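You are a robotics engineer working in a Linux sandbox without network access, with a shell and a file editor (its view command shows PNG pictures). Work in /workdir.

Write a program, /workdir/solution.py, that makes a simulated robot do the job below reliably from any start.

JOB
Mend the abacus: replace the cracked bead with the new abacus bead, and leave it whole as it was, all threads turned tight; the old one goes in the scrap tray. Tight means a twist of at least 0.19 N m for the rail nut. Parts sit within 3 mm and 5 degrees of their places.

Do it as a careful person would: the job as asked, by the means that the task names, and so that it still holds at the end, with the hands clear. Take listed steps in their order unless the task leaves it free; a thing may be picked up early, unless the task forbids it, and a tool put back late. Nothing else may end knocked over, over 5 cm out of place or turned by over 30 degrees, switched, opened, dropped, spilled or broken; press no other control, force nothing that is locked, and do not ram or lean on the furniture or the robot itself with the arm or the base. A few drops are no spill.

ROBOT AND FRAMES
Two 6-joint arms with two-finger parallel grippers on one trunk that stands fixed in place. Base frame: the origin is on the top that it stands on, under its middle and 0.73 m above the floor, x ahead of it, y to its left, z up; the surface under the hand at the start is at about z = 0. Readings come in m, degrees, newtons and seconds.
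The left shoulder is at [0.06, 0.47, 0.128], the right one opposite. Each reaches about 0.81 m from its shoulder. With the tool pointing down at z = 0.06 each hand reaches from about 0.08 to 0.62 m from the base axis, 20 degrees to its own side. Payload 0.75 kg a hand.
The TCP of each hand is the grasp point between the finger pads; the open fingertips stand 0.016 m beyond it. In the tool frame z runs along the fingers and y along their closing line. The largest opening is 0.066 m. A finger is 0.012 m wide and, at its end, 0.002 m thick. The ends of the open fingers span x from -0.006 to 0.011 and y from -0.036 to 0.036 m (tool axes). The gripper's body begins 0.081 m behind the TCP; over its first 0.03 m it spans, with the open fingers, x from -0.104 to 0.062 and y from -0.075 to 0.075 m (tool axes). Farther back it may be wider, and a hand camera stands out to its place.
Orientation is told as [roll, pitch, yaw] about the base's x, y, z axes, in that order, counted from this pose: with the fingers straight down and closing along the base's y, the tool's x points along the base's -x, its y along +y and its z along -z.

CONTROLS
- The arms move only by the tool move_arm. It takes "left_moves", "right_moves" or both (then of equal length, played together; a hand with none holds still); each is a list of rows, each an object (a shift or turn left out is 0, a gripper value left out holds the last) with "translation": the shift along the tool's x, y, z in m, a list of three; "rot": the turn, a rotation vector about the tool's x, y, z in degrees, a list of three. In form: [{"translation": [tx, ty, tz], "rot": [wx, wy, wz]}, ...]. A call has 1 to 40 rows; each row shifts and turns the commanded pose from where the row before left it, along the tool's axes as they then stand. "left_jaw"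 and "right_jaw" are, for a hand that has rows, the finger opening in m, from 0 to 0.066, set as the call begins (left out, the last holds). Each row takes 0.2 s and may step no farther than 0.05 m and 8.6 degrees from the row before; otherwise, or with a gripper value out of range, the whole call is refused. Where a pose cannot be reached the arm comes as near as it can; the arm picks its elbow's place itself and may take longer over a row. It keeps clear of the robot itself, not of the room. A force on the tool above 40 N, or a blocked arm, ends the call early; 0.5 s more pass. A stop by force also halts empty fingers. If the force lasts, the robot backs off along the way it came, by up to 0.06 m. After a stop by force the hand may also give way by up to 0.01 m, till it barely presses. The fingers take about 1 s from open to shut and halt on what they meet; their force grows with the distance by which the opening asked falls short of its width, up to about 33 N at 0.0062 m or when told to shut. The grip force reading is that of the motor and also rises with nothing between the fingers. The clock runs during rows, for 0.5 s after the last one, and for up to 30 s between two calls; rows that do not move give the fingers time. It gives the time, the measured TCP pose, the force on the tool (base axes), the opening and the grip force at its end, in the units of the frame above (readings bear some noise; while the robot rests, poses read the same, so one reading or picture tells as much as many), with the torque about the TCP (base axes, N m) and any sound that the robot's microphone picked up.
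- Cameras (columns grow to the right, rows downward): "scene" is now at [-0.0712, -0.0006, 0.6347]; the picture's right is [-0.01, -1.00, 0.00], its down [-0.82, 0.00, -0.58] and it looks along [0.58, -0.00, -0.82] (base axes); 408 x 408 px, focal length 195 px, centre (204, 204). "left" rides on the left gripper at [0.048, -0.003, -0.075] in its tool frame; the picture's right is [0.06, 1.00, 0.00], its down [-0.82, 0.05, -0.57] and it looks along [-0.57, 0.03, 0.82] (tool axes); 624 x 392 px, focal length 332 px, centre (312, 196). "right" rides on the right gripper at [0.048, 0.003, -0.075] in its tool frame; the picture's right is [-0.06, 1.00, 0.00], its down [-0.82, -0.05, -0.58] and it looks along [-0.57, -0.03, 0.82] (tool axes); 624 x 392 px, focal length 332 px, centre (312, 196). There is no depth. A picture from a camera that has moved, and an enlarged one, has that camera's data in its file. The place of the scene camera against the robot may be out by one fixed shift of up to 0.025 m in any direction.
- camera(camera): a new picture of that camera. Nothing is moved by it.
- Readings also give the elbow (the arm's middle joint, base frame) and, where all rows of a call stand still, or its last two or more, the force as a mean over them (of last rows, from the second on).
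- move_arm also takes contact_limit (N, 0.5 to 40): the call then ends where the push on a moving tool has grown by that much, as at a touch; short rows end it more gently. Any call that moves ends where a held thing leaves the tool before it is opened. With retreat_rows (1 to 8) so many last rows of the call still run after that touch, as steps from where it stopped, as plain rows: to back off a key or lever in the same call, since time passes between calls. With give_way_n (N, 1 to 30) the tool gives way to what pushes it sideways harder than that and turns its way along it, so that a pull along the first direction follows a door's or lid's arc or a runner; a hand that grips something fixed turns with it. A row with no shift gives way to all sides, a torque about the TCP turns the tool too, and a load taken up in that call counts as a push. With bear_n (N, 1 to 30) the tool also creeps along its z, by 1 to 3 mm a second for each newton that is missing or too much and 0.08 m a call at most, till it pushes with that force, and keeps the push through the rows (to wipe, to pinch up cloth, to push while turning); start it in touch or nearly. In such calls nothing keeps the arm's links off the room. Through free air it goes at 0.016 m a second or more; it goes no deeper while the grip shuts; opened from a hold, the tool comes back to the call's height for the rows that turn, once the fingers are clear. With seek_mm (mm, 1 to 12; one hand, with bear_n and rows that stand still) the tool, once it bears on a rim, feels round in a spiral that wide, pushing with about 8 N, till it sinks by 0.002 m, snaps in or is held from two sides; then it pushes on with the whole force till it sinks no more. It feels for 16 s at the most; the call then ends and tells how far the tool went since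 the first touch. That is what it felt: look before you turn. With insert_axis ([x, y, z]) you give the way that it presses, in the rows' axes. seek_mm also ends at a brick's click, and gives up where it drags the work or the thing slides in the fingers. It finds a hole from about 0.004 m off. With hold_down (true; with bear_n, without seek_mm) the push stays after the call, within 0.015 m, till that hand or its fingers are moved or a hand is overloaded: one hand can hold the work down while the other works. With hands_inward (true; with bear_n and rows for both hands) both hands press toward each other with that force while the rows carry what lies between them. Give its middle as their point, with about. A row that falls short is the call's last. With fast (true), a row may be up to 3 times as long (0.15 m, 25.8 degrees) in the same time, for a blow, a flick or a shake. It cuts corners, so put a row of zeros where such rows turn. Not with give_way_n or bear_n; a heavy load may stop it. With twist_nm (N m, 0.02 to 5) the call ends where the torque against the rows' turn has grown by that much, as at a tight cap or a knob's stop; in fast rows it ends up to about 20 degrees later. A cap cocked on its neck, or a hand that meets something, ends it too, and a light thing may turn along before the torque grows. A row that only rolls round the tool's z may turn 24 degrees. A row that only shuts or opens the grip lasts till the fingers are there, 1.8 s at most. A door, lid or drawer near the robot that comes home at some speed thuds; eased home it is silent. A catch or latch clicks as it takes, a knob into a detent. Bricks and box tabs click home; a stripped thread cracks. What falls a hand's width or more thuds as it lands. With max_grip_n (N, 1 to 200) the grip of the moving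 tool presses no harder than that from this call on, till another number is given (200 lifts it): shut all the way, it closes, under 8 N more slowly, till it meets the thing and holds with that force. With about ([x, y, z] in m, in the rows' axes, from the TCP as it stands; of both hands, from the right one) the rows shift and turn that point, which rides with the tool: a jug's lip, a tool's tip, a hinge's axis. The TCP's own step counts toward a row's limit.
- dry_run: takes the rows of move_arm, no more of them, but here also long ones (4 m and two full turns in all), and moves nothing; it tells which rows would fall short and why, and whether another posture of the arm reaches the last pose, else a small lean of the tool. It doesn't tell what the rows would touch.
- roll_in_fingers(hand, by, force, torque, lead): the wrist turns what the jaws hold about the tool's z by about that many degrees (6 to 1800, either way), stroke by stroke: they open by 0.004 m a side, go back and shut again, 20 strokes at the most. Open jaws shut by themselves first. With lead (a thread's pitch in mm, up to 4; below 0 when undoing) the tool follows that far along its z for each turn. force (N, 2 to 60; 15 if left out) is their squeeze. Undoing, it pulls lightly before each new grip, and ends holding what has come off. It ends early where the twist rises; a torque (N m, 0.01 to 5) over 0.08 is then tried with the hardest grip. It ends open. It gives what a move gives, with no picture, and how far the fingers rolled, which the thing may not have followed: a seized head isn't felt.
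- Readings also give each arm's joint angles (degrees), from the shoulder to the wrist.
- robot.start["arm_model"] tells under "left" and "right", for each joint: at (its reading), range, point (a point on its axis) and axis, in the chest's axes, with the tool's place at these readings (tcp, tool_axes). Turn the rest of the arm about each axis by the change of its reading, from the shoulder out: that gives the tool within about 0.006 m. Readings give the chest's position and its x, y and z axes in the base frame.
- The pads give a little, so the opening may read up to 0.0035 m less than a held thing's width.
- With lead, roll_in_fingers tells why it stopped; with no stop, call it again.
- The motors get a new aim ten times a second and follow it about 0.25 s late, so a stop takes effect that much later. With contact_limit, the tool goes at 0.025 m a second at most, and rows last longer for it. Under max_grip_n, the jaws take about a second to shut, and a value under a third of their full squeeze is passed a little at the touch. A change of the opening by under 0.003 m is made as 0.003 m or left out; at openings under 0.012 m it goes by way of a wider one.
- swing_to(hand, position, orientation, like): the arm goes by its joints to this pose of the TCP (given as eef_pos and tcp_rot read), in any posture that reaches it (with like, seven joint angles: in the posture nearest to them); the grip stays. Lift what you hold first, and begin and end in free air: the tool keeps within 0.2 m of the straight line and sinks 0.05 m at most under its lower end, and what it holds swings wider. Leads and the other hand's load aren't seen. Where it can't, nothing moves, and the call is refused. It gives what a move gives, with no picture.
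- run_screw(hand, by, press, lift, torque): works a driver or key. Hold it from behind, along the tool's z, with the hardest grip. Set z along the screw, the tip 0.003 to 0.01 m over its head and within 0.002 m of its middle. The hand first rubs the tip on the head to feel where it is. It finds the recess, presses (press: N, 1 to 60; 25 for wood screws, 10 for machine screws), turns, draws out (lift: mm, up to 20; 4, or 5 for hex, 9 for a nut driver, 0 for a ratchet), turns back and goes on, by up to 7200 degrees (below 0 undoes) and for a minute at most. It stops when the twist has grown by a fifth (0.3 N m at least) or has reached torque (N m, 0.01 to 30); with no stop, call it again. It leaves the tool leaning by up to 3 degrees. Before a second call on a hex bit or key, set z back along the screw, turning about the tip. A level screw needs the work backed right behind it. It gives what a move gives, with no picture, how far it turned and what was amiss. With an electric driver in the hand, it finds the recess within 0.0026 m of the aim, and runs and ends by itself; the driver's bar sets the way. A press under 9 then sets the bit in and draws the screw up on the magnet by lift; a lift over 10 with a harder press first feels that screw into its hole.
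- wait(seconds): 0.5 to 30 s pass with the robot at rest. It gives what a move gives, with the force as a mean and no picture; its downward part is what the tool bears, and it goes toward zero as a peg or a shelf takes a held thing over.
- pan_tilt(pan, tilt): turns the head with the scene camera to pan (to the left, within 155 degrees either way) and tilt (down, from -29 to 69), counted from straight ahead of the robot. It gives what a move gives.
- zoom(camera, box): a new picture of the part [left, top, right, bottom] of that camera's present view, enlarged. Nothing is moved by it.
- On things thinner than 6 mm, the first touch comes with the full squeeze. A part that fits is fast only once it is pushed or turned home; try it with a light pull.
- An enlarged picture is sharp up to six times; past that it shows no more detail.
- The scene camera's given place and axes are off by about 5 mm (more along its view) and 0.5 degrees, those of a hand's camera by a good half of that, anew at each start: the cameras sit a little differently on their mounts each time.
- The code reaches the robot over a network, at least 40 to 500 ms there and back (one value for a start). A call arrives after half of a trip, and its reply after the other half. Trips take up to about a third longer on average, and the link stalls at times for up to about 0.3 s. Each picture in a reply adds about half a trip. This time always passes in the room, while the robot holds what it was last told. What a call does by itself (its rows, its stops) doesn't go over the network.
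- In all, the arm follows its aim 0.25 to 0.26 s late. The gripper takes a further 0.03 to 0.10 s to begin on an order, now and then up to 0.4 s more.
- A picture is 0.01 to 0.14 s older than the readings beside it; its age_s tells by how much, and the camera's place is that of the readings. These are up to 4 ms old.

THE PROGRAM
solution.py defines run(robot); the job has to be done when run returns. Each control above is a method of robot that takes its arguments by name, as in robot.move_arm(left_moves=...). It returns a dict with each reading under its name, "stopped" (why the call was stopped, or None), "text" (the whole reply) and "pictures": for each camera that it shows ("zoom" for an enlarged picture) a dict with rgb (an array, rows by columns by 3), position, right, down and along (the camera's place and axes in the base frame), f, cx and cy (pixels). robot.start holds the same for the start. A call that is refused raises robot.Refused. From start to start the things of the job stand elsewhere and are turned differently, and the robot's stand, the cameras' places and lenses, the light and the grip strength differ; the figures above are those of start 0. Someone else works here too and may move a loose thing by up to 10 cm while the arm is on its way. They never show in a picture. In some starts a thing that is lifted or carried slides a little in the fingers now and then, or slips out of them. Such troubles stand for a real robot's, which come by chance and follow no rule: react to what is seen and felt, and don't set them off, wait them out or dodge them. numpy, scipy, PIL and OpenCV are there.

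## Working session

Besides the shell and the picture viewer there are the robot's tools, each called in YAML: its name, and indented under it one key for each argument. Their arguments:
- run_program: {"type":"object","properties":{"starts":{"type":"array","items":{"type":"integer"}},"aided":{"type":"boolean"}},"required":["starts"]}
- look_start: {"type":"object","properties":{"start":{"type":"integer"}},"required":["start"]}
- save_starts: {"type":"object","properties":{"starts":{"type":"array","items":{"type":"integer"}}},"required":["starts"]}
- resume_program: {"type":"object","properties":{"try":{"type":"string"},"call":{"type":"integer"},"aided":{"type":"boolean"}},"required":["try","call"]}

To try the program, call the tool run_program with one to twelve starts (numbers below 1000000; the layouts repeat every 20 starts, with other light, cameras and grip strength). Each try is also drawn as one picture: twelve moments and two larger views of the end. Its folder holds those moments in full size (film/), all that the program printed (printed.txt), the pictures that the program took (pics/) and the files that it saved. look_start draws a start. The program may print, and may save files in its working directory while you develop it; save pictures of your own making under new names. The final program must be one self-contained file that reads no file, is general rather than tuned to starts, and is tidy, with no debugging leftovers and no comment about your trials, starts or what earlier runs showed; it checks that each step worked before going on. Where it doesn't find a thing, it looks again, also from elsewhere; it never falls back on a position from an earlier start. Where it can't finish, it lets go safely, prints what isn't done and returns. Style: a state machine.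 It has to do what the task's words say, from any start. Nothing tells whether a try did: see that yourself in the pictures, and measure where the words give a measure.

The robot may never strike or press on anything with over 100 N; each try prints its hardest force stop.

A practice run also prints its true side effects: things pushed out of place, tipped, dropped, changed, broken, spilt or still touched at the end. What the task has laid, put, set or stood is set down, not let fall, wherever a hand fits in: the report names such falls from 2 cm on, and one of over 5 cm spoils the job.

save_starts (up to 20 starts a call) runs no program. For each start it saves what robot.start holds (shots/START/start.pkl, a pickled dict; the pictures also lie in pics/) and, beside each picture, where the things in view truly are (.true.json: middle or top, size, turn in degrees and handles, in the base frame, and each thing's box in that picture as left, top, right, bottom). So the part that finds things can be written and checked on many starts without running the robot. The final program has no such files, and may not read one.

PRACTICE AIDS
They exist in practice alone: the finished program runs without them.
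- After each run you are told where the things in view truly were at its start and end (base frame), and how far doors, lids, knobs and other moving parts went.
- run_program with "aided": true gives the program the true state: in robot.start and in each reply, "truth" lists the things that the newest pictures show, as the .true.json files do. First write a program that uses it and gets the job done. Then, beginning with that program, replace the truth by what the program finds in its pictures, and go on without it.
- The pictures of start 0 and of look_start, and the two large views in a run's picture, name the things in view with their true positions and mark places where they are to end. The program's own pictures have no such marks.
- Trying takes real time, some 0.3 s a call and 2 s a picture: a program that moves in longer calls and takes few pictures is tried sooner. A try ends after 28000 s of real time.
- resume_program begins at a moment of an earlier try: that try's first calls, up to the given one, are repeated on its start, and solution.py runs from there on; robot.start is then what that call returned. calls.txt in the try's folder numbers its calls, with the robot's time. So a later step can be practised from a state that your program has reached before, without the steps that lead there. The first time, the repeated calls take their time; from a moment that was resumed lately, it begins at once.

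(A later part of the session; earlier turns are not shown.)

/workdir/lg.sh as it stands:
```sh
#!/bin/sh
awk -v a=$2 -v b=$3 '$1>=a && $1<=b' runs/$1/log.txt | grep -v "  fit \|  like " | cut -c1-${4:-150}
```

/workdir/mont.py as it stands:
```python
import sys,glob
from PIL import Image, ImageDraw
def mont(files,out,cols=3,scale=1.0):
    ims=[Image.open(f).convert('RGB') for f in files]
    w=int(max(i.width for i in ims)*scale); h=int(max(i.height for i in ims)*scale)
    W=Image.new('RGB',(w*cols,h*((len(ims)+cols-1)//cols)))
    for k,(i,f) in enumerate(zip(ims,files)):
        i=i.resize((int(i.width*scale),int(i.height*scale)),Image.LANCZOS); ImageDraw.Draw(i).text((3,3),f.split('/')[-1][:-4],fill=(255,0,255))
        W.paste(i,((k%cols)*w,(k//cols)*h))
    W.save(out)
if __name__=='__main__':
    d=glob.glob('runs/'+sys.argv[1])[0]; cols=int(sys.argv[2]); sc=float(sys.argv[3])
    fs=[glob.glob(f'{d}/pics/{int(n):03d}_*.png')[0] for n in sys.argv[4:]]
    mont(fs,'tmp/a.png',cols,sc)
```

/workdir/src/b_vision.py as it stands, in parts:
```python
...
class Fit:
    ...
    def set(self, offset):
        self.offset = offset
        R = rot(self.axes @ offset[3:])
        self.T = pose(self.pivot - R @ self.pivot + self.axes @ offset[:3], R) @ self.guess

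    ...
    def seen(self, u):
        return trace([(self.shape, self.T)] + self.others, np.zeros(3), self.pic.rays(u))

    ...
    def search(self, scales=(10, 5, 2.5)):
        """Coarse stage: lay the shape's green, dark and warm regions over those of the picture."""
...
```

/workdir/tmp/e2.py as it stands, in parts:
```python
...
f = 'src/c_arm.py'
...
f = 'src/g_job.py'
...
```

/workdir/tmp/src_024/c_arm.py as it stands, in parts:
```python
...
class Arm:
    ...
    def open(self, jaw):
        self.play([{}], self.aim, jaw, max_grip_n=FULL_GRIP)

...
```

```bash
cd /workdir; ./lg.sh 025_start119 232 335 230 | sed 's/array//g; s/  */ /g' | grep -v -E 'sight|set_aim|travel|scan' | cut -c1-200; echo ======; ./lg.sh 025_start102 408 442 230 | sed 's/array//g; s/  */ /g' | grep -v -E 'sight|set_aim|travel|scan'| cut -c1-200
```

```text
 232.6 roll -276 z 186.3 J6 153 tw 0.06
 232.6 NUT roll [(([338., 5., 177.]), 0)] rail [(([337., 100., 157.]), 0)] tip [341.78 0.69 177.31] lean 4.5 F [-1.9, 3.3, -1.2] w 0.0234 J3 37.2
 233.7 NUT open [(([338., 4., 176.]), 0)] rail [(([338., 100., 156.]), 0)] tip [341.81 0.37 178.83] lean 4.6 F [-1.8, 3.7, -2.3] w 0.0374 J3 36.8
 234.6 settle lag4 0.9s [ 0.19 -0.45 -3.33] -> [ 0.39 0.79 -2.18] [0.9 0.41 0.12]
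 237.6 roll 276 z 181.2 J6 -121 tw -0.02
 237.6 NUT roll [] rail [] tip [341.84 0.15 172.25] lean 4.5 F [1.3, -2.9, 0.5] w 0.0374 J3 38.5
 237.6 stud True [0.48 0.1 4.38]
 241.3 settle lag0 3.7s [-0.67 1.1 3.38] -> [-0.21 -0.77 0.91] [ 0.11 0.15 -0.06]
 242.8 shut (9,) w 0.0236 z 183.1
 242.8 NUT shut [] rail [] tip [343.71 0.73 174.15] lean 4.2 F [2.1, -2.9, 2.5] w 0.0236 J3 37.2
 245.9 roll -276 z 183.8 J6 153 tw 0.05
 245.9 NUT roll [(([339., 3., 177.]), 1)] rail [(([338., 100., 156.]), 0)] tip [343.21 -1.01 174.83] lean 4.5 F [-1.1, -0.4, 0.7] w 0.0234 J3 36.6
 247.0 NUT open [(([338., 3., 176.]), 0)] rail [(([337., 100., 156.]), 0)] tip [343.63 -1.1 174.8 ] lean 4.6 F [2.9, -3.6, 0.8] w 0.0374 J3 36.6
 247.0 settle lag3 0.0s [-1.57 0.95 1.08] -> [-1.57 0.95 1.08] [0.39 0.52 0.07]
 250.1 roll 276 z 183.7 J6 -121 tw -0.03
 250.1 NUT roll [] rail [] tip [342.78 -0.18 174.7 ] lean 4.4 F [-1.0, 1.4, -1.0] w 0.0374 J3 37.0
 250.1 stud True [ 0.75 -0.15 4.64]
 251.5 settle lag0 1.4s [-1.96 0.53 1.4 ] -> [-0.11 -0.14 -0.57] [ 0.26 -0.22 -0.27]
 253.1 shut (9,) w 0.0237 z 189.6
 253.1 NUT shut [] rail [] tip [343.98 0.29 180.68] lean 4.5 F [-2.0, 6.0, -0.7] w 0.0237 J3 35.1
 256.2 roll -276 z 189.1 J6 153 tw 0.06
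 256.2 NUT roll [(([340., 4., 177.]), 4)] rail [(([339., 100., 156.]), 1)] tip [344.04 -0.47 180.15] lean 4.8 F [-1.5, 2.7, 1.2] w 0.0232 J3 35.4
 257.3 NUT open [(([337., 3., 176.]), 0)] rail [(([338., 100., 156.]), 0)] tip [344.27 -1.39 180.16] lean 5.0 F [-0.9, 0.4, -0.7] w 0.0374 J3 35.4
 258.2 settle lag3 0.9s [-2.71 1.05 -4.01] -> [0.32 0.23 1.34] [ 0.51 -0.57 0.59]
 261.2 roll 275 z 181.5 J6 -122 tw -0.02
 261.2 NUT roll [] rail [] tip [340.17 2.13 172.47] lean 3.4 F [-1.8, 5.4, -2.3] w 0.0374 J3 37.0
 261.2 stud True [ 0.68 -0.91 4.97]
 263.5 settle lag1 2.3s [ 0.67 -1.46 3.71] -> [-0.18 -0.42 1.36] [ 0.27 -0.3 0.35]
 265.1 shut (9,) w 0.0234 z 186.3
 265.1 NUT shut [] rail [] tip [342.88 0.53 177.33] lean 4.2 F [-1.5, 4.3, 0.5] w 0.0234 J3 35.7
 268.2 roll -276 z 186.4 J6 153 tw 0.04
 268.2 NUT roll [(([339., 4., 177.]), 5)] rail [(([339., 100., 156.]), 0)] tip [342.42 -0.25 177.38] lean 4.4 F [1.6, -3.7, 4.4] w 0.0234 J3 35.7
 269.3 NUT open [(([337., 4., 176.]), 0)] rail [(([338., 100., 156.]), 0)] tip [342.9 -0.45 175.08] lean 4.4 F [3.0, -3.9, 1.2] w 0.0374 J3 36.4
 269.3 settle lag1 0.0s [-1.79 0.14 1.39] -> [-1.79 0.14 1.39] [ 0.57 -0.17 0.07]
 272.5 roll 276 z 184.2 J6 -121 tw -0.04
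 272.5 NUT roll [] rail [] tip [342.2 0.59 175.18] lean 4.0 F [-1.0, 2.1, -1.4] w 0.0374 J3 36.1
 272.5 stud True [ 0.29 -1.02 4.83]
 277.1 settle lag5 4.6s [-1.74 0.74 1.07] -> [ 0.58 0.01 -2.02] [ 0.36 -0.52 0.52]
 278.7 shut (9,) w 0.0236 z 182.7
 278.7 NUT shut [] rail [] tip [340.7 1.01 173.7 ] lean 3.5 F [-1.1, 3.2, 0.4] w 0.0236 J3 36.2
 280.6 roll -123 z 182.5 J6 1 tw 0.06
 280.6 NUT roll [(([338., 4., 177.]), 4)] rail [(([338., 100., 156.]), 0)] tip [341.18 0.52 173.5 ] lean 3.8 F [1.6, -3.2, 1.1] w 0.0234 J3 36.4
 282.3 shut () w 0.0228 z 182.6
 282.3 NUT shut [(([338., 4., 177.]), 4)] rail [(([338., 100., 156.]), 0)] tip [341.07 0.51 173.62] lean 3.8 F [0.5, -0.1, 0.6] w 0.0228 J3 36.3
 282.3 LIFT_NUT far rail nut left
 285.2 line [341. 1. 194.] miss [-2.05 1.76 1.37] [ 0.19 -0.18 -0.24]
 285.2 gauge True [-1.6 0.3 -3.73] [ 0.05 3.54 -0. ]
 285.2 on_frame (([ 98.66, 1.62, 178.69]), ([178.69, 178.69])) belief [ 98.01 0.74 178.85]
 286.6 line [341. 1. 208.] miss [-1.05 -1.35 8.96] [-1.49 -0.82 0.02]
 287.2 STOP stopped in row 1 (left hand): the held thing left the tool; the commanded pose is now the measured one w 0.0
 287.2 NUT stop [] rail [] tip [341.27 1.73 190.93] lean 5.2 F [0.5, -4.3, 0.1] w 0.0 J3 34.7
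 287.2 RECOVER far rail nut left
 292.2 line [340. 2. 230.] miss [-0.13 0.2 -7.2 ] [1.04 0.59 0.03]
 293.0 SEARCH far rail nut left
 294.5 on_abacus stud [342.71 0.71 167. ]
 294.5 UNSCREW far rail nut left
 301.0 stud True [ 0.69 -0.7 5.02]
 303.0 settle lag1 2.0s [-3.04 0.18 -4.06] -> [-0.16 0.61 1.5 ] [-0.26 0.14 -0.03]
 304.2 line [341. 1. 186.] miss [ 1.63 -1.34 2.97] [-0.62 -0.75 0.13]
 304.2 stud True [ 0.76 -1. 4.66]
 307.6 settle lag3 3.4s [ 0.78 -0.69 2.94] -> [ 0.53 -0.08 1.14] [-0.21 -0.58 0.46]
 309.2 shut (9,) w 0.0234 z 182.7
 309.2 NUT shut [] rail [] tip [341.51 0.79 173.67] lean 3.3 F [2.2, -3.4, 6.8] w 0.0234 J3 35.3
 311.7 STOP stopped in row 7 (left hand): the held thing left the tool; the commanded pose is now the measured one w 0.0123
 311.7 NUT stop [] rail [(([341., 97., 159.]), 2)] tip [329.96 5.24 171.42] lean 1.1 F [1.0, -4.1, 5.2] w 0.0123 J3 36.1
 311.7 RECOVER far rail nut left
 315.1 NUT open [] rail [(([341., 97., 159.]), 2)] tip [329.99 4.95 171.47] lean 1.1 F [0.0, 0.3, -0.1] w 0.0393 J3 36.3
 316.6 line [330. 5. 210.] miss [-1.26 1.67 -7.03] [0.87 0.53 0.37]
 317.4 UNSCREW far rail nut left
 322.9 stud True [ 1.14 -0.38 4.81]
 325.3 settle lag1 2.4s [ 3. -4.93 1.43] -> [0.25 0.95 0.77] [ 0.14 0.56 -0.11]
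 326.5 line [344. -2. 185.] miss [0.11 0.58 0.7 ] [-0.06 -0.27 0.23]
 326.5 stud True [ 0.91 -0.78 4.67]
 327.9 settle lag1 1.4s [-1.09 1.37 0.34] -> [-0.2 0.03 0.54] [ 0.14 -0.05 0.24]
 329.5 shut (9,) w 0.0236 z 184.8
 329.5 NUT shut [] rail [] tip [345.19 -0.97 175.86] lean 4.8 F [1.1, -2.7, 4.8] w 0.0236 J3 31.4
 331.6 STOP stopped in row 7 (left hand): the held thing left the tool; the commanded pose is now the measured one w 0.0083
 331.6 NUT stop [(([341., 1., 177.]), 2)] rail [(([341., 97., 159.]), 2)] tip [337.5 15.06 177.25] lean 0.6 F [-5.1, 3.7, -0.5] w 0.0083 J3 30.9
 331.6 RECOVER far rail nut left
======
 408.6 shut (9,) w 0.0234 z 184.1
 408.6 NUT shut [] rail [] tip [331.37 6.79 175.1 ] lean 0.6 F [-3.7, 5.0, -0.6] w 0.0234 J3 35.1
 411.9 roll -275 z 181.0 J6 159 tw 0.02
 411.9 NUT roll [(([339., 4., 177.]), 1)] rail [(([339., 101., 156.]), 0)] tip [334.4 7.65 172.04] lean 0.7 F [1.7, -1.6, 1.7] w 0.0234 J3 36.0
 413.0 NUT open [(([339., 4., 176.]), 0)] rail [(([339., 101., 156.]), 0)] tip [333.68 7.54 171.97] lean 0.7 F [-0.2, 0.6, -0.6] w 0.0371 J3 36.0
 415.8 settle lag2 2.8s [-0.01 -1.69 4.53] -> [ 0.29 -1.8 2.6 ] [-0.72 -0.64 0.23]
 418.9 roll 275 z 181.5 J6 -115 tw -0.03
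 418.9 NUT roll [] rail [] tip [333.37 7.37 172.49] lean 0.5 F [-1.5, 2.6, -1.2] w 0.0371 J3 35.2
 418.9 stud True [ 0.98 -0.5 4.81]
 420.2 settle lag5 1.3s [ 0.58 -2.08 2.97] -> [0.13 0.22 0.57] [-0.19 -0.51 -0.24]
 421.9 shut (9,) w 0.0232 z 182.0
 421.9 NUT shut [] rail [] tip [335.89 4.45 173.03] lean 1.5 F [0.8, -2.6, 0.6] w 0.0232 J3 35.3
 425.1 roll -275 z 186.0 J6 159 tw 0.07
 425.1 NUT roll [(([339., 4., 180.]), 3)] rail [(([339., 100., 156.]), 0)] tip [334.83 4.24 177.01] lean 1.8 F [0.2, -0.5, -0.8] w 0.0232 J3 34.7
 426.3 NUT open [(([338., 4., 176.]), 0)] rail [(([339., 100., 156.]), 0)] tip [335.18 4.31 171.43] lean 1.5 F [3.1, -5.3, 2.0] w 0.0371 J3 35.8
 427.4 settle lag3 1.1s [-1.73 1.16 4.88] -> [-0.4 -0.78 1.42] [-0.29 -0.46 0.15]
 430.4 roll 275 z 193.2 J6 -115 tw 0.03
 430.4 NUT roll [] rail [] tip [333.67 4.85 184.18] lean 2.1 F [2.2, -3.4, 1.9] w 0.0371 J3 33.3
 430.4 stud True [ 0.6 -0.61 4.48]
 435.2 settle lag1 4.8s [ 0.06 0.09 -5.28] -> [-0.98 0.81 -1.72] [ 0.59 -0.23 0.47]
 436.8 shut (9,) w 0.0235 z 187.2
 436.8 NUT shut [] rail [] tip [334.49 5.82 178.2 ] lean 1.8 F [-2.9, 5.9, 0.2] w 0.0235 J3 35.1
 439.1 STOP stopped in row 7 (left hand): the held thing left the tool; the commanded pose is now the measured one w 0.0018
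 439.1 NUT stop [] rail [(([341., 97., 159.]), 2)] tip [324.78 16.22 177.67] lean 2.0 F [1.2, 2.3, 6.2] w 0.0018 J3 35.6
 439.1 RECOVER far rail nut left
```

```bash
cd /workdir; cat > tmp/rise.py <<'E'
import sys,glob,re
for d in sorted(sum((glob.glob(f'runs/{r}_*') for r in sys.argv[1:]),[])):
    out=None; shut=False; seen=set()
    for l in open(d+'/log.txt'):
        w=l.split()
        if len(w)<2: continue
        if w[1]=='UNSCREW' and w[2] not in seen:
            seen.add(w[2]); out=[d[5:8]+d[14:], w[2]]; turns=0; first=None; tz=''
        elif out is None: continue
        elif w[1]=='shut': shut=True
        elif w[1]=='roll':
            if shut: turns-=float(w[2])/360
            shut=False
        elif w[1]=='NUT' and w[2]=='open':
            m=re.search(r'NUT open \[\(array\(\[.*?, .*?, *([\d.]+)\]',l); tz='/%s'%m.group(1)[2:3] if m else ''
        elif w[1]=='stud':
            r=float(re.findall(r'-?\d+\.\d*',l.split('[')[1])[2])
            out.append(('%.1f:'%turns if turns else '')+'%.1f'%r+tz); tz=''
        elif w[1]=='on_frame': out.append('@%.1f lift %s'%(turns, re.findall(r'-?\d+\.\d*',l.split('on_frame')[1])[2] if 'None' not in l else None))
        elif w[1].isupper() and w[1] not in ('LIFT_NUT','NUT','TRUTH'):
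            print(' '.join(out), w[1]); out=None
E
python3 tmp/rise.py 023 025
```

```text
023100 near -1.0 -0.7 0.8:-0.2 1.6:0.8 2.4:1.5 3.2:2.5 4.0:3.2 4.8:4.2 5.6:5.0 6.5:5.2 @6.8 lift 178.63 SET_DOWN
023100 far -0.7 -0.9 0.8:-0.3 1.5:0.7 2.3:1.5 3.1:2.0 3.8:2.6 4.6:3.7 5.4:4.4 6.1:4.7 6.9:5.1 @7.2 lift 185.32 SET_DOWN
023101 near -1.1 -0.9 0.8:-0.2 1.6:0.9 2.4:1.6 3.2:2.7 4.0:3.2 4.9:4.0 5.7:4.7 6.5:5.1 @6.8 lift 180.82 SET_DOWN
023101 far -0.5 -0.9 0.8:-0.4 1.5:0.8 2.3:1.7 3.1:2.2 3.8:3.0 4.6:3.9 5.4:4.6 6.1:5.3 @6.5 lift 180.04 SET_DOWN
023102 near -1.4 -1.1 0.8:-0.3 1.6:0.6 2.4:1.4 3.2:2.0 4.0:2.9 4.8:3.9 5.6:4.8 6.4:5.0 7.2:5.0 @7.6 lift 183.5 SET_DOWN
023102 far -0.8 -0.9 0.8:-0.1 1.5:-0.4 2.3:0.8 3.1:0.7 SEARCH
023103 near -0.9 -0.9 0.8:0.1 1.5:1.0 2.3:1.5 3.0:2.3 3.8:2.9 4.6:4.0 5.3:4.7 6.1:5.3 @6.4 lift 181.78 SET_DOWN
023103 far -0.8 -0.6 0.7:-0.2 1.5:0.5 2.2:1.4 2.9:1.9 3.6:2.8 4.4:3.5 5.1:4.2 5.8:4.8 6.5:5.5 @6.9 lift 179.2 SET_DOWN
023104 near -1.2 -1.0 0.8:-0.3 1.5:0.7 2.3:1.4 3.1:2.0 3.8:3.1 4.6:3.7 5.3:4.5 6.1:4.9 @6.7 lift 180.45 SET_DOWN
023104 far -1.0 -0.8 0.8:0.0 1.5:0.9 2.3:1.6 3.1:2.4 3.8:3.1 4.6:3.8 5.4:4.7 6.1:5.4 @6.5 lift 180.83 SET_DOWN
023105 near -1.2 -0.9 0.8:-0.2 1.6:0.8 2.5:1.5 3.3:2.5 4.1:3.4 4.9:4.2 5.7:4.9 6.6:5.2 @6.9 lift 179.3 SET_DOWN
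023105 far -0.7 -1.2 0.8:-0.6 1.5:0.3 2.3:1.1 3.1:2.0 3.9:3.0 4.6:3.7 5.4:4.6 6.2:5.1 7.0:5.2 @7.3 lift 178.29 SET_DOWN
023106 near -1.2 -1.0 0.8:0.1 1.5:0.8 2.3:1.4 3.1:2.4 3.9:3.0 4.6:3.9 5.4:4.4 6.2:5.2 6.9:5.3 @7.3 lift 179.56 SET_DOWN
023106 far -0.8 -1.1 0.7:-0.4 1.5:0.6 2.2:1.2 3.0:2.1 3.7:3.0 4.4:3.6 5.2:4.3 5.9:5.1 6.6:5.3 @7.0 lift 180.45 SET_DOWN
023107 near -1.0 -1.1 0.8:-0.2 1.6:0.7 2.4:1.3 3.2:2.1 4.0:3.1 4.8:3.6 5.6:4.8 6.4:5.0 7.3:5.2 @7.6 lift 180.06 SET_DOWN
023107 far -0.8 -1.2 0.8:-0.6 1.5:0.3 2.3:1.3 3.1:2.0 3.8:2.9 4.6:3.8 5.4:4.4 6.1:5.0 6.9:5.1 @7.2 lift 176.9 SET_DOWN
023108 near -1.1 -0.9 0.8:-0.1 1.5:0.8 2.3:1.2 3.1:2.0 3.9:2.7 4.6:3.6 5.4:4.3 6.2:4.9 6.9:5.0 @7.3 lift 180.09 SET_DOWN
023108 far -0.5 -0.9 0.7:-0.4 1.5:0.6 2.2:1.4 3.0:2.0 3.7:2.8 4.4:3.4 5.2:4.3 5.9:5.0 6.6:5.2 @7.0 lift 177.99 SET_DOWN
023109 near -0.9 -0.9 0.8:0.1 1.5:0.6 2.3:1.6 3.1:2.2 3.8:2.9 4.6:3.9 5.3:4.4 6.1:5.2 6.9:5.3 @7.2 lift 179.07 SET_DOWN
023109 far -1.3 -1.2 -0.4 0.8:0.5 1.5:1.3 2.3:1.9 3.1:2.7 3.8:3.6 4.6:4.4 5.4:5.0 @6.0 lift 180.63 SET_DOWN
023110 near -1.1 -1.2 0.8:-0.1 1.6:0.8 2.4:1.5 3.2:2.3 4.0:3.2 4.8:4.0 5.6:5.0 6.4:5.2 @6.8 lift 179.34 SET_DOWN
023110 far -0.8 -1.2 0.8:-0.4 1.5:0.4 2.3:1.3 3.1:1.9 3.8:2.8 4.6:3.6 5.4:4.2 6.1:4.9 6.9:5.0 @7.2 lift 190. SET_DOWN
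023111 near -0.9 -1.0 0.8:-0.2 1.6:0.9 2.4:1.3 3.2:2.3 3.9:3.0 4.7:3.8 5.5:4.5 6.3:5.1 7.1:5.0 @7.4 lift 179.49 SET_DOWN
023111 far -1.2 -1.2 0.8:-0.7 1.5:0.5 2.3:1.2 3.0:2.0 3.8:2.6 4.5:3.8 5.3:4.5 6.0:5.0 6.8:5.1 @7.1 lift 181.42 SET_DOWN
025100 near -0.8 -0.8 0.8:0.0 1.6:1.1 2.4:1.5 3.2:2.6 4.0:3.3 4.8:4.2 5.6:4.9 6.4:5.2 @6.8 lift 178.3 SET_DOWN
025100 far -0.6 -1.1 0.8:-0.6 1.5:0.4 2.3:1.5 3.1:2.0 3.8:2.7 4.6:3.6 5.4:4.2/6 6.1:4.7/6 6.9:5.0/6 7.7:4.9/6 @8.0 lift 178.15 CYCLE
025101 near -1.2 -1.1 0.8:-0.1 1.6:0.8 2.4:1.5 3.2:2.6 4.0:3.2 4.9:4.1 5.7:4.9 6.5:5.3 @6.8 lift 181.49 SET_DOWN
025101 far -0.4 -0.9 0.8:-0.3 1.5:1.0 2.3:1.5 3.1:2.4 3.8:3.1 4.6:3.6/5 5.4:4.5/6 6.2:5.1/6 6.9:5.0/6 @7.3 lift 180.14 CYCLE
025102 near -1.4 -1.1 0.8:-0.4 1.6:0.7 2.4:1.4 3.2:2.5 4.0:3.1 4.8:3.9 5.6:4.8 6.4:5.2 @6.8 lift 181.68 SET_DOWN
025102 far -0.8 -1.4 0.8:-1.1 1.5:-0.0 2.3:1.0 3.0:1.7 3.8:2.6 4.6:3.4 5.3:4.4/6 6.1:5.0/6 6.9:5.1/6 @7.2 lift 177.22 CYCLE
025107 near -0.9 -1.2 0.8:-0.2 1.6:0.8 2.4:1.6 3.2:2.1 4.0:3.2 4.8:3.7 5.6:4.8 6.4:5.0 7.2:5.0 @7.6 lift 179.46 SET_DOWN
025107 far -0.6 -0.9 0.8:-0.5 1.5:0.4 2.3:1.6 3.1:2.1 3.8:3.0 4.6:3.6 5.4:4.7 6.1:5.1 6.9:5.2 @7.2 lift 186.7 CYCLE
025110 near -1.2 -1.0 0.8:-0.1 1.6:1.0 2.4:1.7 3.2:2.4 4.0:3.1 4.8:4.1 5.6:4.9 6.4:5.2 @6.8 lift 179.21 SET_DOWN
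025110 far -0.8 -2.1 0.8:-0.2 1.5:0.7 2.3:1.1 3.1:2.1 3.8:2.8 4.6:3.3 5.3:4.3/6 6.1:4.9/6 6.9:5.0/6 @7.2 lift 180.68 CYCLE
025115 near -1.1 -0.9 0.8:0.0 1.6:0.8 2.4:1.6 3.2:2.3 4.1:3.2 4.9:4.2 5.7:4.9 6.5:5.2 @6.8 lift 179.36 SET_DOWN
025115 far -0.8 -1.0 0.8:-0.5 1.5:0.6 2.3:1.2 3.1:1.9 3.8:2.8 4.6:3.6 5.4:4.3/6 6.2:4.9/6 6.9:5.2/6 @7.3 lift 185.17 CYCLE
025116 near -0.8 -1.0 0.8:0.0 1.6:0.6 2.4:1.6 3.2:2.5 4.0:3.0 4.9:4.0 5.7:5.0 6.5:5.0 @6.8 lift 180.51 SET_DOWN
025116 far -0.3 -1.2 0.8:-0.6 1.5:0.2 2.3:1.3 3.1:1.8 3.8:2.4 4.6:3.6 5.4:4.5/6 6.1:4.7/6 6.9:4.4/6 7.7:4.4 SEARCH
025117 near -0.8 -0.9 0.8:-0.1 1.6:0.9 2.4:1.4 3.2:2.5 4.0:3.0 4.8:3.9 5.6:4.9 6.4:5.2 @6.8 lift 177.69 SET_DOWN
025117 far -1.0 -1.2 0.8:-0.6 1.5:0.5 2.3:1.5 3.1:2.0 3.8:2.8 4.6:3.6 5.4:4.5/6 6.1:4.8/6 6.9:5.2/6 @7.2 lift 183.43 CYCLE
025119 near -1.2 -0.9 0.8:-0.2 1.6:0.8 2.4:1.6 3.2:2.5 4.0:3.1 4.8:3.9 5.6:5.0 6.4:5.1 @6.8 lift 181.35 SET_DOWN
025119 far -0.8 -1.0 0.8:-0.6 1.5:0.3 2.3:1.0 3.1:1.9 3.8:2.6 4.6:3.5 5.4:4.4/6 6.1:4.6/6 6.9:5.0/6 7.7:4.8/6 @8.0 lift 178.69 STOP
025122 near -1.3 -1.0 0.8:-0.2 1.6:0.8 2.4:1.6 3.2:2.1 4.0:3.2 4.8:3.9 5.6:4.8 6.4:5.0 7.2:5.1 @7.6 lift 180.84 SET_DOWN
025122 far -0.9 -0.8 0.8:-0.5 1.5:0.5 2.3:1.3 3.1:1.9 3.8:2.7 4.6:3.6 5.3:4.2 6.1:4.9 6.9:5.0 @7.2 lift 178. CYCLE
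```

```bash
cd /workdir; python3 - <<'E'
from mont import mont
import glob,re
def pics(run,t0,t1):
    cams=[float(l.split()[1]) for l in open(f'runs/{run}/calls.txt') if l.split()[-1] in('camera','zoom')]
    fs=sorted(f for f in glob.glob(f'runs/{run}/pics/*.png') if not f.split('/')[-1].startswith('000'))
    print(len(cams),len(fs))
    return [(t,f) for t,f in zip(cams,fs) if t0<=t<=t1]
a=pics('025_start119',303,335)+pics('025_start102',430,443)
print([(t,f[-12:]) for t,f in a])
mont([f for t,f in a][:12],'tmp/a.png',3,.8)
E
```

```text
161 161
209 209
[(304.2, '255_left.png'), (309.3, '262_left.png'), (311.8, '264_left.png'), (315.2, '268_left.png'), (323.0, '272_left.png'), (326.5, '277_left.png'), (329.6, '280_left.png'), (331.7, '282_left.png'), (430.5, '358_left.png'), (430.6, '359_left.png'), (436.9, '367_left.png'), (439.2, '369_left.png'), (442.9, '373_left.png')]
```

View /workdir/tmp/a.png

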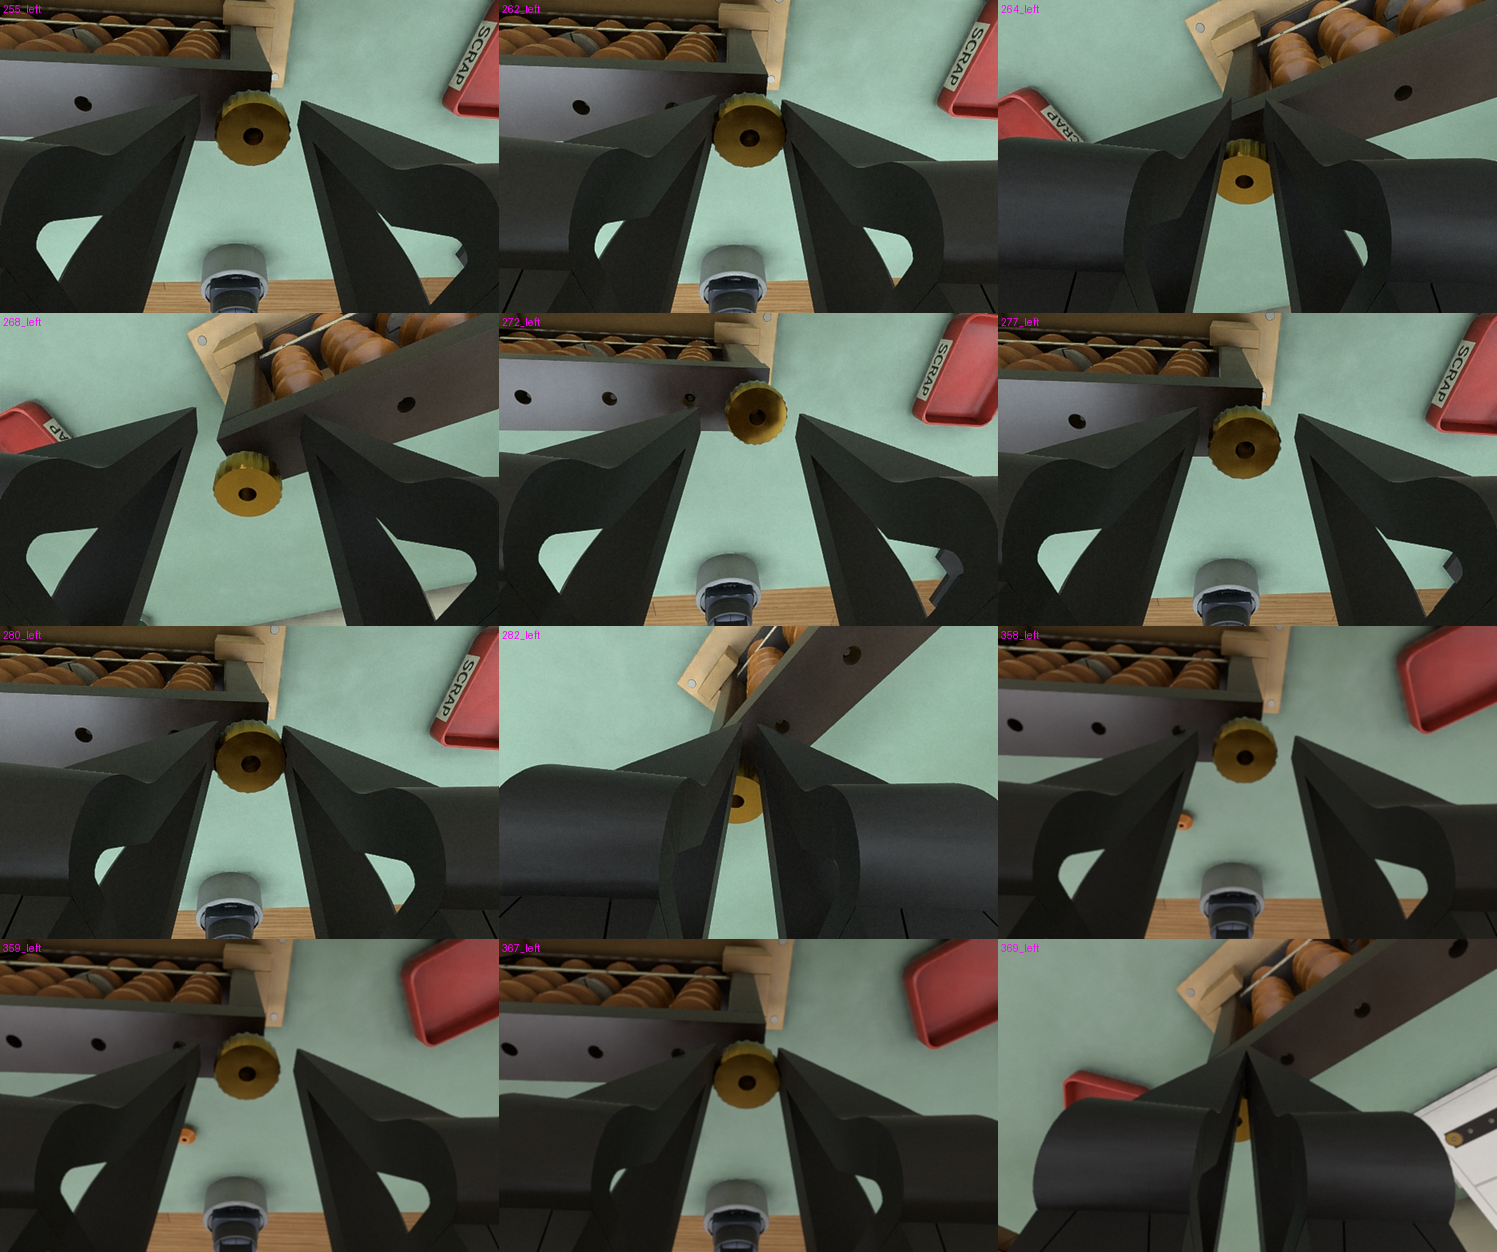

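```bash
cd /workdir; f() { ./lg.sh $1 $2 $3 220 | sed 's/array//g; s/  */ /g' | grep -v -E "$4" | cut -c1-${5:-150}; }; f 023_start102 150 232 'set_aim|travel|scan|sight'; echo =====;  grep -E 'NUT (stop|roll|open)' runs/025_start119/log.txt | awk '$1>330' | sed 's/array//g; s/  */ /g' | cut -c1-110 | grep -v 'rail \[\]'; echo ====; f 025_start107 568 582 'xxx'; echo ====;  f 025_start102 728 760 'set_aim|travel|scan|sight'
```

```text
 151.0 gauge True [-4.44 0.07 1.85] [-0.22 1.11 0. ]
 153.3 line [321. 320. 17.] miss [ 1.5 1.6 -0.87] [ 0.22 -0.08 0.38]
 155.7 line [319. 319. 56.] miss [-0.05 2.07 -2.03] [0.49 0.11 0.46]
 155.7 TRUTH [('rail nut', 328, 318, 8, 0)]
 155.7 lying True [322.72 318.69 0. ] yaw -0.4 tilt -0
 155.7 UNSCREW far rail nut left
 165.9 stud True [ 0.04 -0.15 -0.8 ]
 167.3 settle lag2 1.4s [ 2.21 -0.07 -9.67] -> [ 0.54 -0.84 2.81] [ 0.16 -0.41 0.21]
 168.5 line [334. 5. 184.] miss [-0.79 -2.63 4.18] [-0.77 -0.31 -0.38]
 168.5 stud True [ 0.13 -0.41 -0.95]
 172.4 settle lag2 3.9s [-1.02 -2.71 4.68] -> [-0.03 0.43 1.23] [-0.27 -0.4 0.17]
 174.0 shut (200,) w 0.0245 z 182.6
 177.1 roll -275 z 182.7 J6 159 tw 0.09
 178.1 settle lag0 0.0s [-0.77 -0.07 2.13] -> [-0.77 -0.07 2.13] [-0.11 -0.27 0.01]
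 181.1 roll 275 z 178.2 J6 -115 tw -0.03
 181.1 stud True [ 0.42 -0.47 -0.08]
 187.4 settle lag5 6.3s [0.26 1.1 6.08] -> [ 0.69 -0.72 -2.18] [-0.24 -0.08 0.06]
 189.1 shut (200,) w 0.0243 z 186.7
 192.1 roll -275 z 187.7 J6 159 tw 0.09
 193.1 settle lag2 0.0s [-0.56 -0.11 -2.92] -> [-0.56 -0.11 -2.92] [0.53 0.13 0.01]
 196.1 roll 275 z 191.2 J6 -115 tw -0.03
 196.1 stud True [ 0.39 -0.98 -0.38]
 200.1 settle lag2 4.0s [-1.66 -0.09 -6.54] -> [-1.59 1.01 -1.28] [ 0.69 -0.04 0.25]
 201.7 shut (200,) w 0.0229 z 188.6
 204.7 roll -275 z 186.4 J6 159 tw 0.08
 205.7 settle lag2 0.0s [ 0.74 -0.05 -2.33] -> [ 0.74 -0.05 -2.33] [ 0.66 -0.45 0.01]
 208.7 roll 275 z 193.3 J6 -115 tw -0.02
 208.7 stud True [ 0.38 -0.8 0.75]
 212.7 settle lag2 4.0s [-0.03 0.37 -8.61] -> [ 0.76 -1.08 -0.17] [-0.02 -0.79 0.19]
 214.3 shut (200,) w 0.0227 z 182.0
 217.4 roll -275 z 183.2 J6 159 tw 0.11
 218.4 settle lag3 0.0s [-0.45 -0.94 1.16] -> [-0.45 -0.94 1.16] [-0.07 -0.77 0. ]
 221.4 roll 275 z 179.0 J6 -115 tw -0.16
 221.4 stud False [ 0. -0. 0.73]
 221.4 SEARCH far rail nut left
 228.8 on_abacus stud [334.75 5.97 164.49]
 228.8 UNSCREW far rail nut left
=====
 331.6 NUT stop [(([341., 1., 177.]), 2)] rail [(([341., 97., 159.]), 2)] tip [337.5 15.06 177.25] lean 0.6 F 
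 335.3 NUT open [(([341., 1., 177.]), 2)] rail [(([341., 97., 159.]), 2)] tip [352.33 28.07 176.48] lean 1.6 F
 352.2 NUT stop [(([341., 1., 177.]), 2)] rail [(([341., 97., 159.]), 2)] tip [335.52 14.19 178.14] lean 0.7 F
 355.8 NUT open [(([341., 1., 177.]), 2)] rail [(([341., 97., 159.]), 2)] tip [336.47 15.43 179.92] lean 0.8 F
 373.6 NUT stop [] rail [(([341., 96., 159.]), 2)] tip [330.74 10.76 174.71] lean 0.4 F [1.2, -2.6, 1.3] w 0.0
 377.2 NUT open [] rail [(([341., 96., 159.]), 2)] tip [340.23 25.91 176.25] lean 2.5 F [-5.4, 14.0, 2.8] w 0.
 396.0 NUT stop [(([341., 0., 177.]), 2)] rail [(([341., 96., 159.]), 2)] tip [341.99 15.29 177.86] lean 0.3 F
 399.6 NUT open [(([341., 1., 177.]), 2)] rail [(([341., 97., 159.]), 2)] tip [357.83 26.34 180.15] lean 0.9 F
 416.2 NUT roll [(([346., 3., 182.]), 12)] rail [(([337., 99., 156.]), 0)] tip [351.94 -1.61 179.58] lean 5.3 
 417.3 NUT open [(([356., -2., 170.]), 90)] rail [(([337., 99., 156.]), 0)] tip [349.6 -2.96 179.52] lean 5.4 
====
 569.0 line [340. 4. 197.] miss [-0.26 1.65 2.58] [-0.09 -0.3 0.21]
 569.0 gauge True [-1.72 0.3 -1.91] [0.03 1.5 0.01]
 569.0 on_frame (([ 96.82, -0.78, 178.74]), ([178.74, 178.74])) belief [ 97.13 0.1 178.58]
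 570.8 line [340. 4. 211.] miss [-0.1 0.16 6.25] [-0.53 -0.43 -0.14]
 570.8 CYCLE off
 570.8 PUT_ON far rail nut left
 575.7 TEXT left hand out of reach, approached as far as the arm can: row 21 (row 21: joint 6 at its end (1 is at the shoulder); short by 0.001 m and 
 575.7 line [325. 4. 206.] miss [-4.63 0.16 1.73] [-2.95 5.69 67.72]
 575.7 gauge True [-1.58 0.07 -2.07] [0.83 1.7 0. ]
 575.7 sight False [339.58 99.55] 270.01
 575.7 RESIGHT far rail nut left
 580.1 STOP stopped in row 13 (left hand): the held thing left the tool; the commanded pose is now the measured one w 0.0
 580.1 NUT stop [] rail [] tip [348.03 12.59 211.82] lean 6.8 F [0.2, -0.2, 0.4] w 0.0 J3 27.7
 580.1 RECOVER far rail nut left
====
 728.8 line [332. 5. 217.] miss [-0.53 -0.65 5.45] [-0.79 -0.46 -0.21]
 728.8 CYCLE off
 728.8 PUT_ON far rail nut left
 735.9 line [319. 6. 208.] miss [-0.6 1.33 -0.41] [ 0.17 0.06 -0.57]
 735.9 gauge True [-1.73 0.09 0.32] [ 0.44 1.13 -0. ]
 737.4 line [334. 6. 201.] miss [ 0.6 -1.19 2.15] [-0.6 -0.35 -0.01]
 737.4 gauge True [-1.49 0.01 0.12] [ 0.77 1.44 -0. ]
 738.5 settle lag4 1.1s [ 0.62 -1.29 -2.55] -> [-0.14 0.58 -0.05] [-0.01 0.29 -0.04]
 739.7 line [334. 6. 188.] miss [0.04 0.91 0.37] [ 0.06 -0.06 0.31]
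 739.7 slide True 0.0s [0.04 0.91 4.37] -> [0.04 0.91 4.37] [-0.37 -0.32 0.33]
 739.7 gauge True [-1.34 -0.05 -0.02] [ 1.03 1.7 -0. ]
 739.7 on_frame (([ 96.88, 0.63, 168.96]), ([168.96, 168.96])) belief [ 96.69 -0.3 169.35]
 741.2 line [334. 6. 184.] miss [-1.06 0.87 -2.71] [0.13 0.28 0.31]
 741.2 gauge True [-1.15 -0.09 0.04] [ 1.53 2.97 -0. ]
 741.2 on_frame (([ 96.56, 0.85, 168.19]), ([168.19, 168.19])) belief [ 96.6 0.79 168.48]
 743.1 NUT open [] rail [] tip [335.21 2.57 179.25] lean 2.8 F [0.7, 0.0, -0.4] w 0.0389 J3 33.1
 744.1 line [334. 5. 186.] miss [-0.69 2.27 2.21] [0.16 0.06 0.19]
 744.1 SCREW_ON
 744.1 stud True [0.44 0.15 5.03]
 744.1 settle lag1 0.0s [-1.44 2.11 2.47] -> [-1.44 2.11 2.47] [ 0.23 0.21 -0.02]
 747.9 roll -275 z 185.7 J6 159 tw 0.03
 747.9 NUT roll [(([338., 4., 176.]), 0)] rail [(([337., 100., 156.]), 0)] tip [334.32 3.55 176.76] lean 2.0 F [3.2, -4.1, 2.0] w 0.0389 J3 35.5
 751.5 settle lag1 3.6s [-0.76 1.5 -0.22] -> [-1.05 0.16 1.49] [ 0.04 0.4 -0.31]
 753.1 shut (9,) w 0.0234 z 187.4
 753.1 NUT shut [(([337., 5., 178.]), 0)] rail [(([337., 101., 157.]), 0)] tip [333.17 5.14 178.38] lean 1.9 F [-2.4, 4.6, -0.2] w 0.0234 J3 36.0
 754.2 line [333. 5. 185.] miss [ 0.1 0.22 -1.49] [0.1 0.01 0.09]
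 757.2 roll 275 z 193.5 J6 -115 tw -0.08
 757.2 NUT roll [] rail [] tip [334.13 6.48 184.52] lean 2.7 F [0.7, -0.6, 0.6] w 0.0234 J3 36.3
 758.4 NUT open [] rail [] tip [333.82 7.01 184.64] lean 2.5 F [-0.8, 2.8, -1.8] w 0.0374 J3 36.2
 758.4 stud False [-0. 0. 5.01]
 758.4 SEARCH far rail nut left
```

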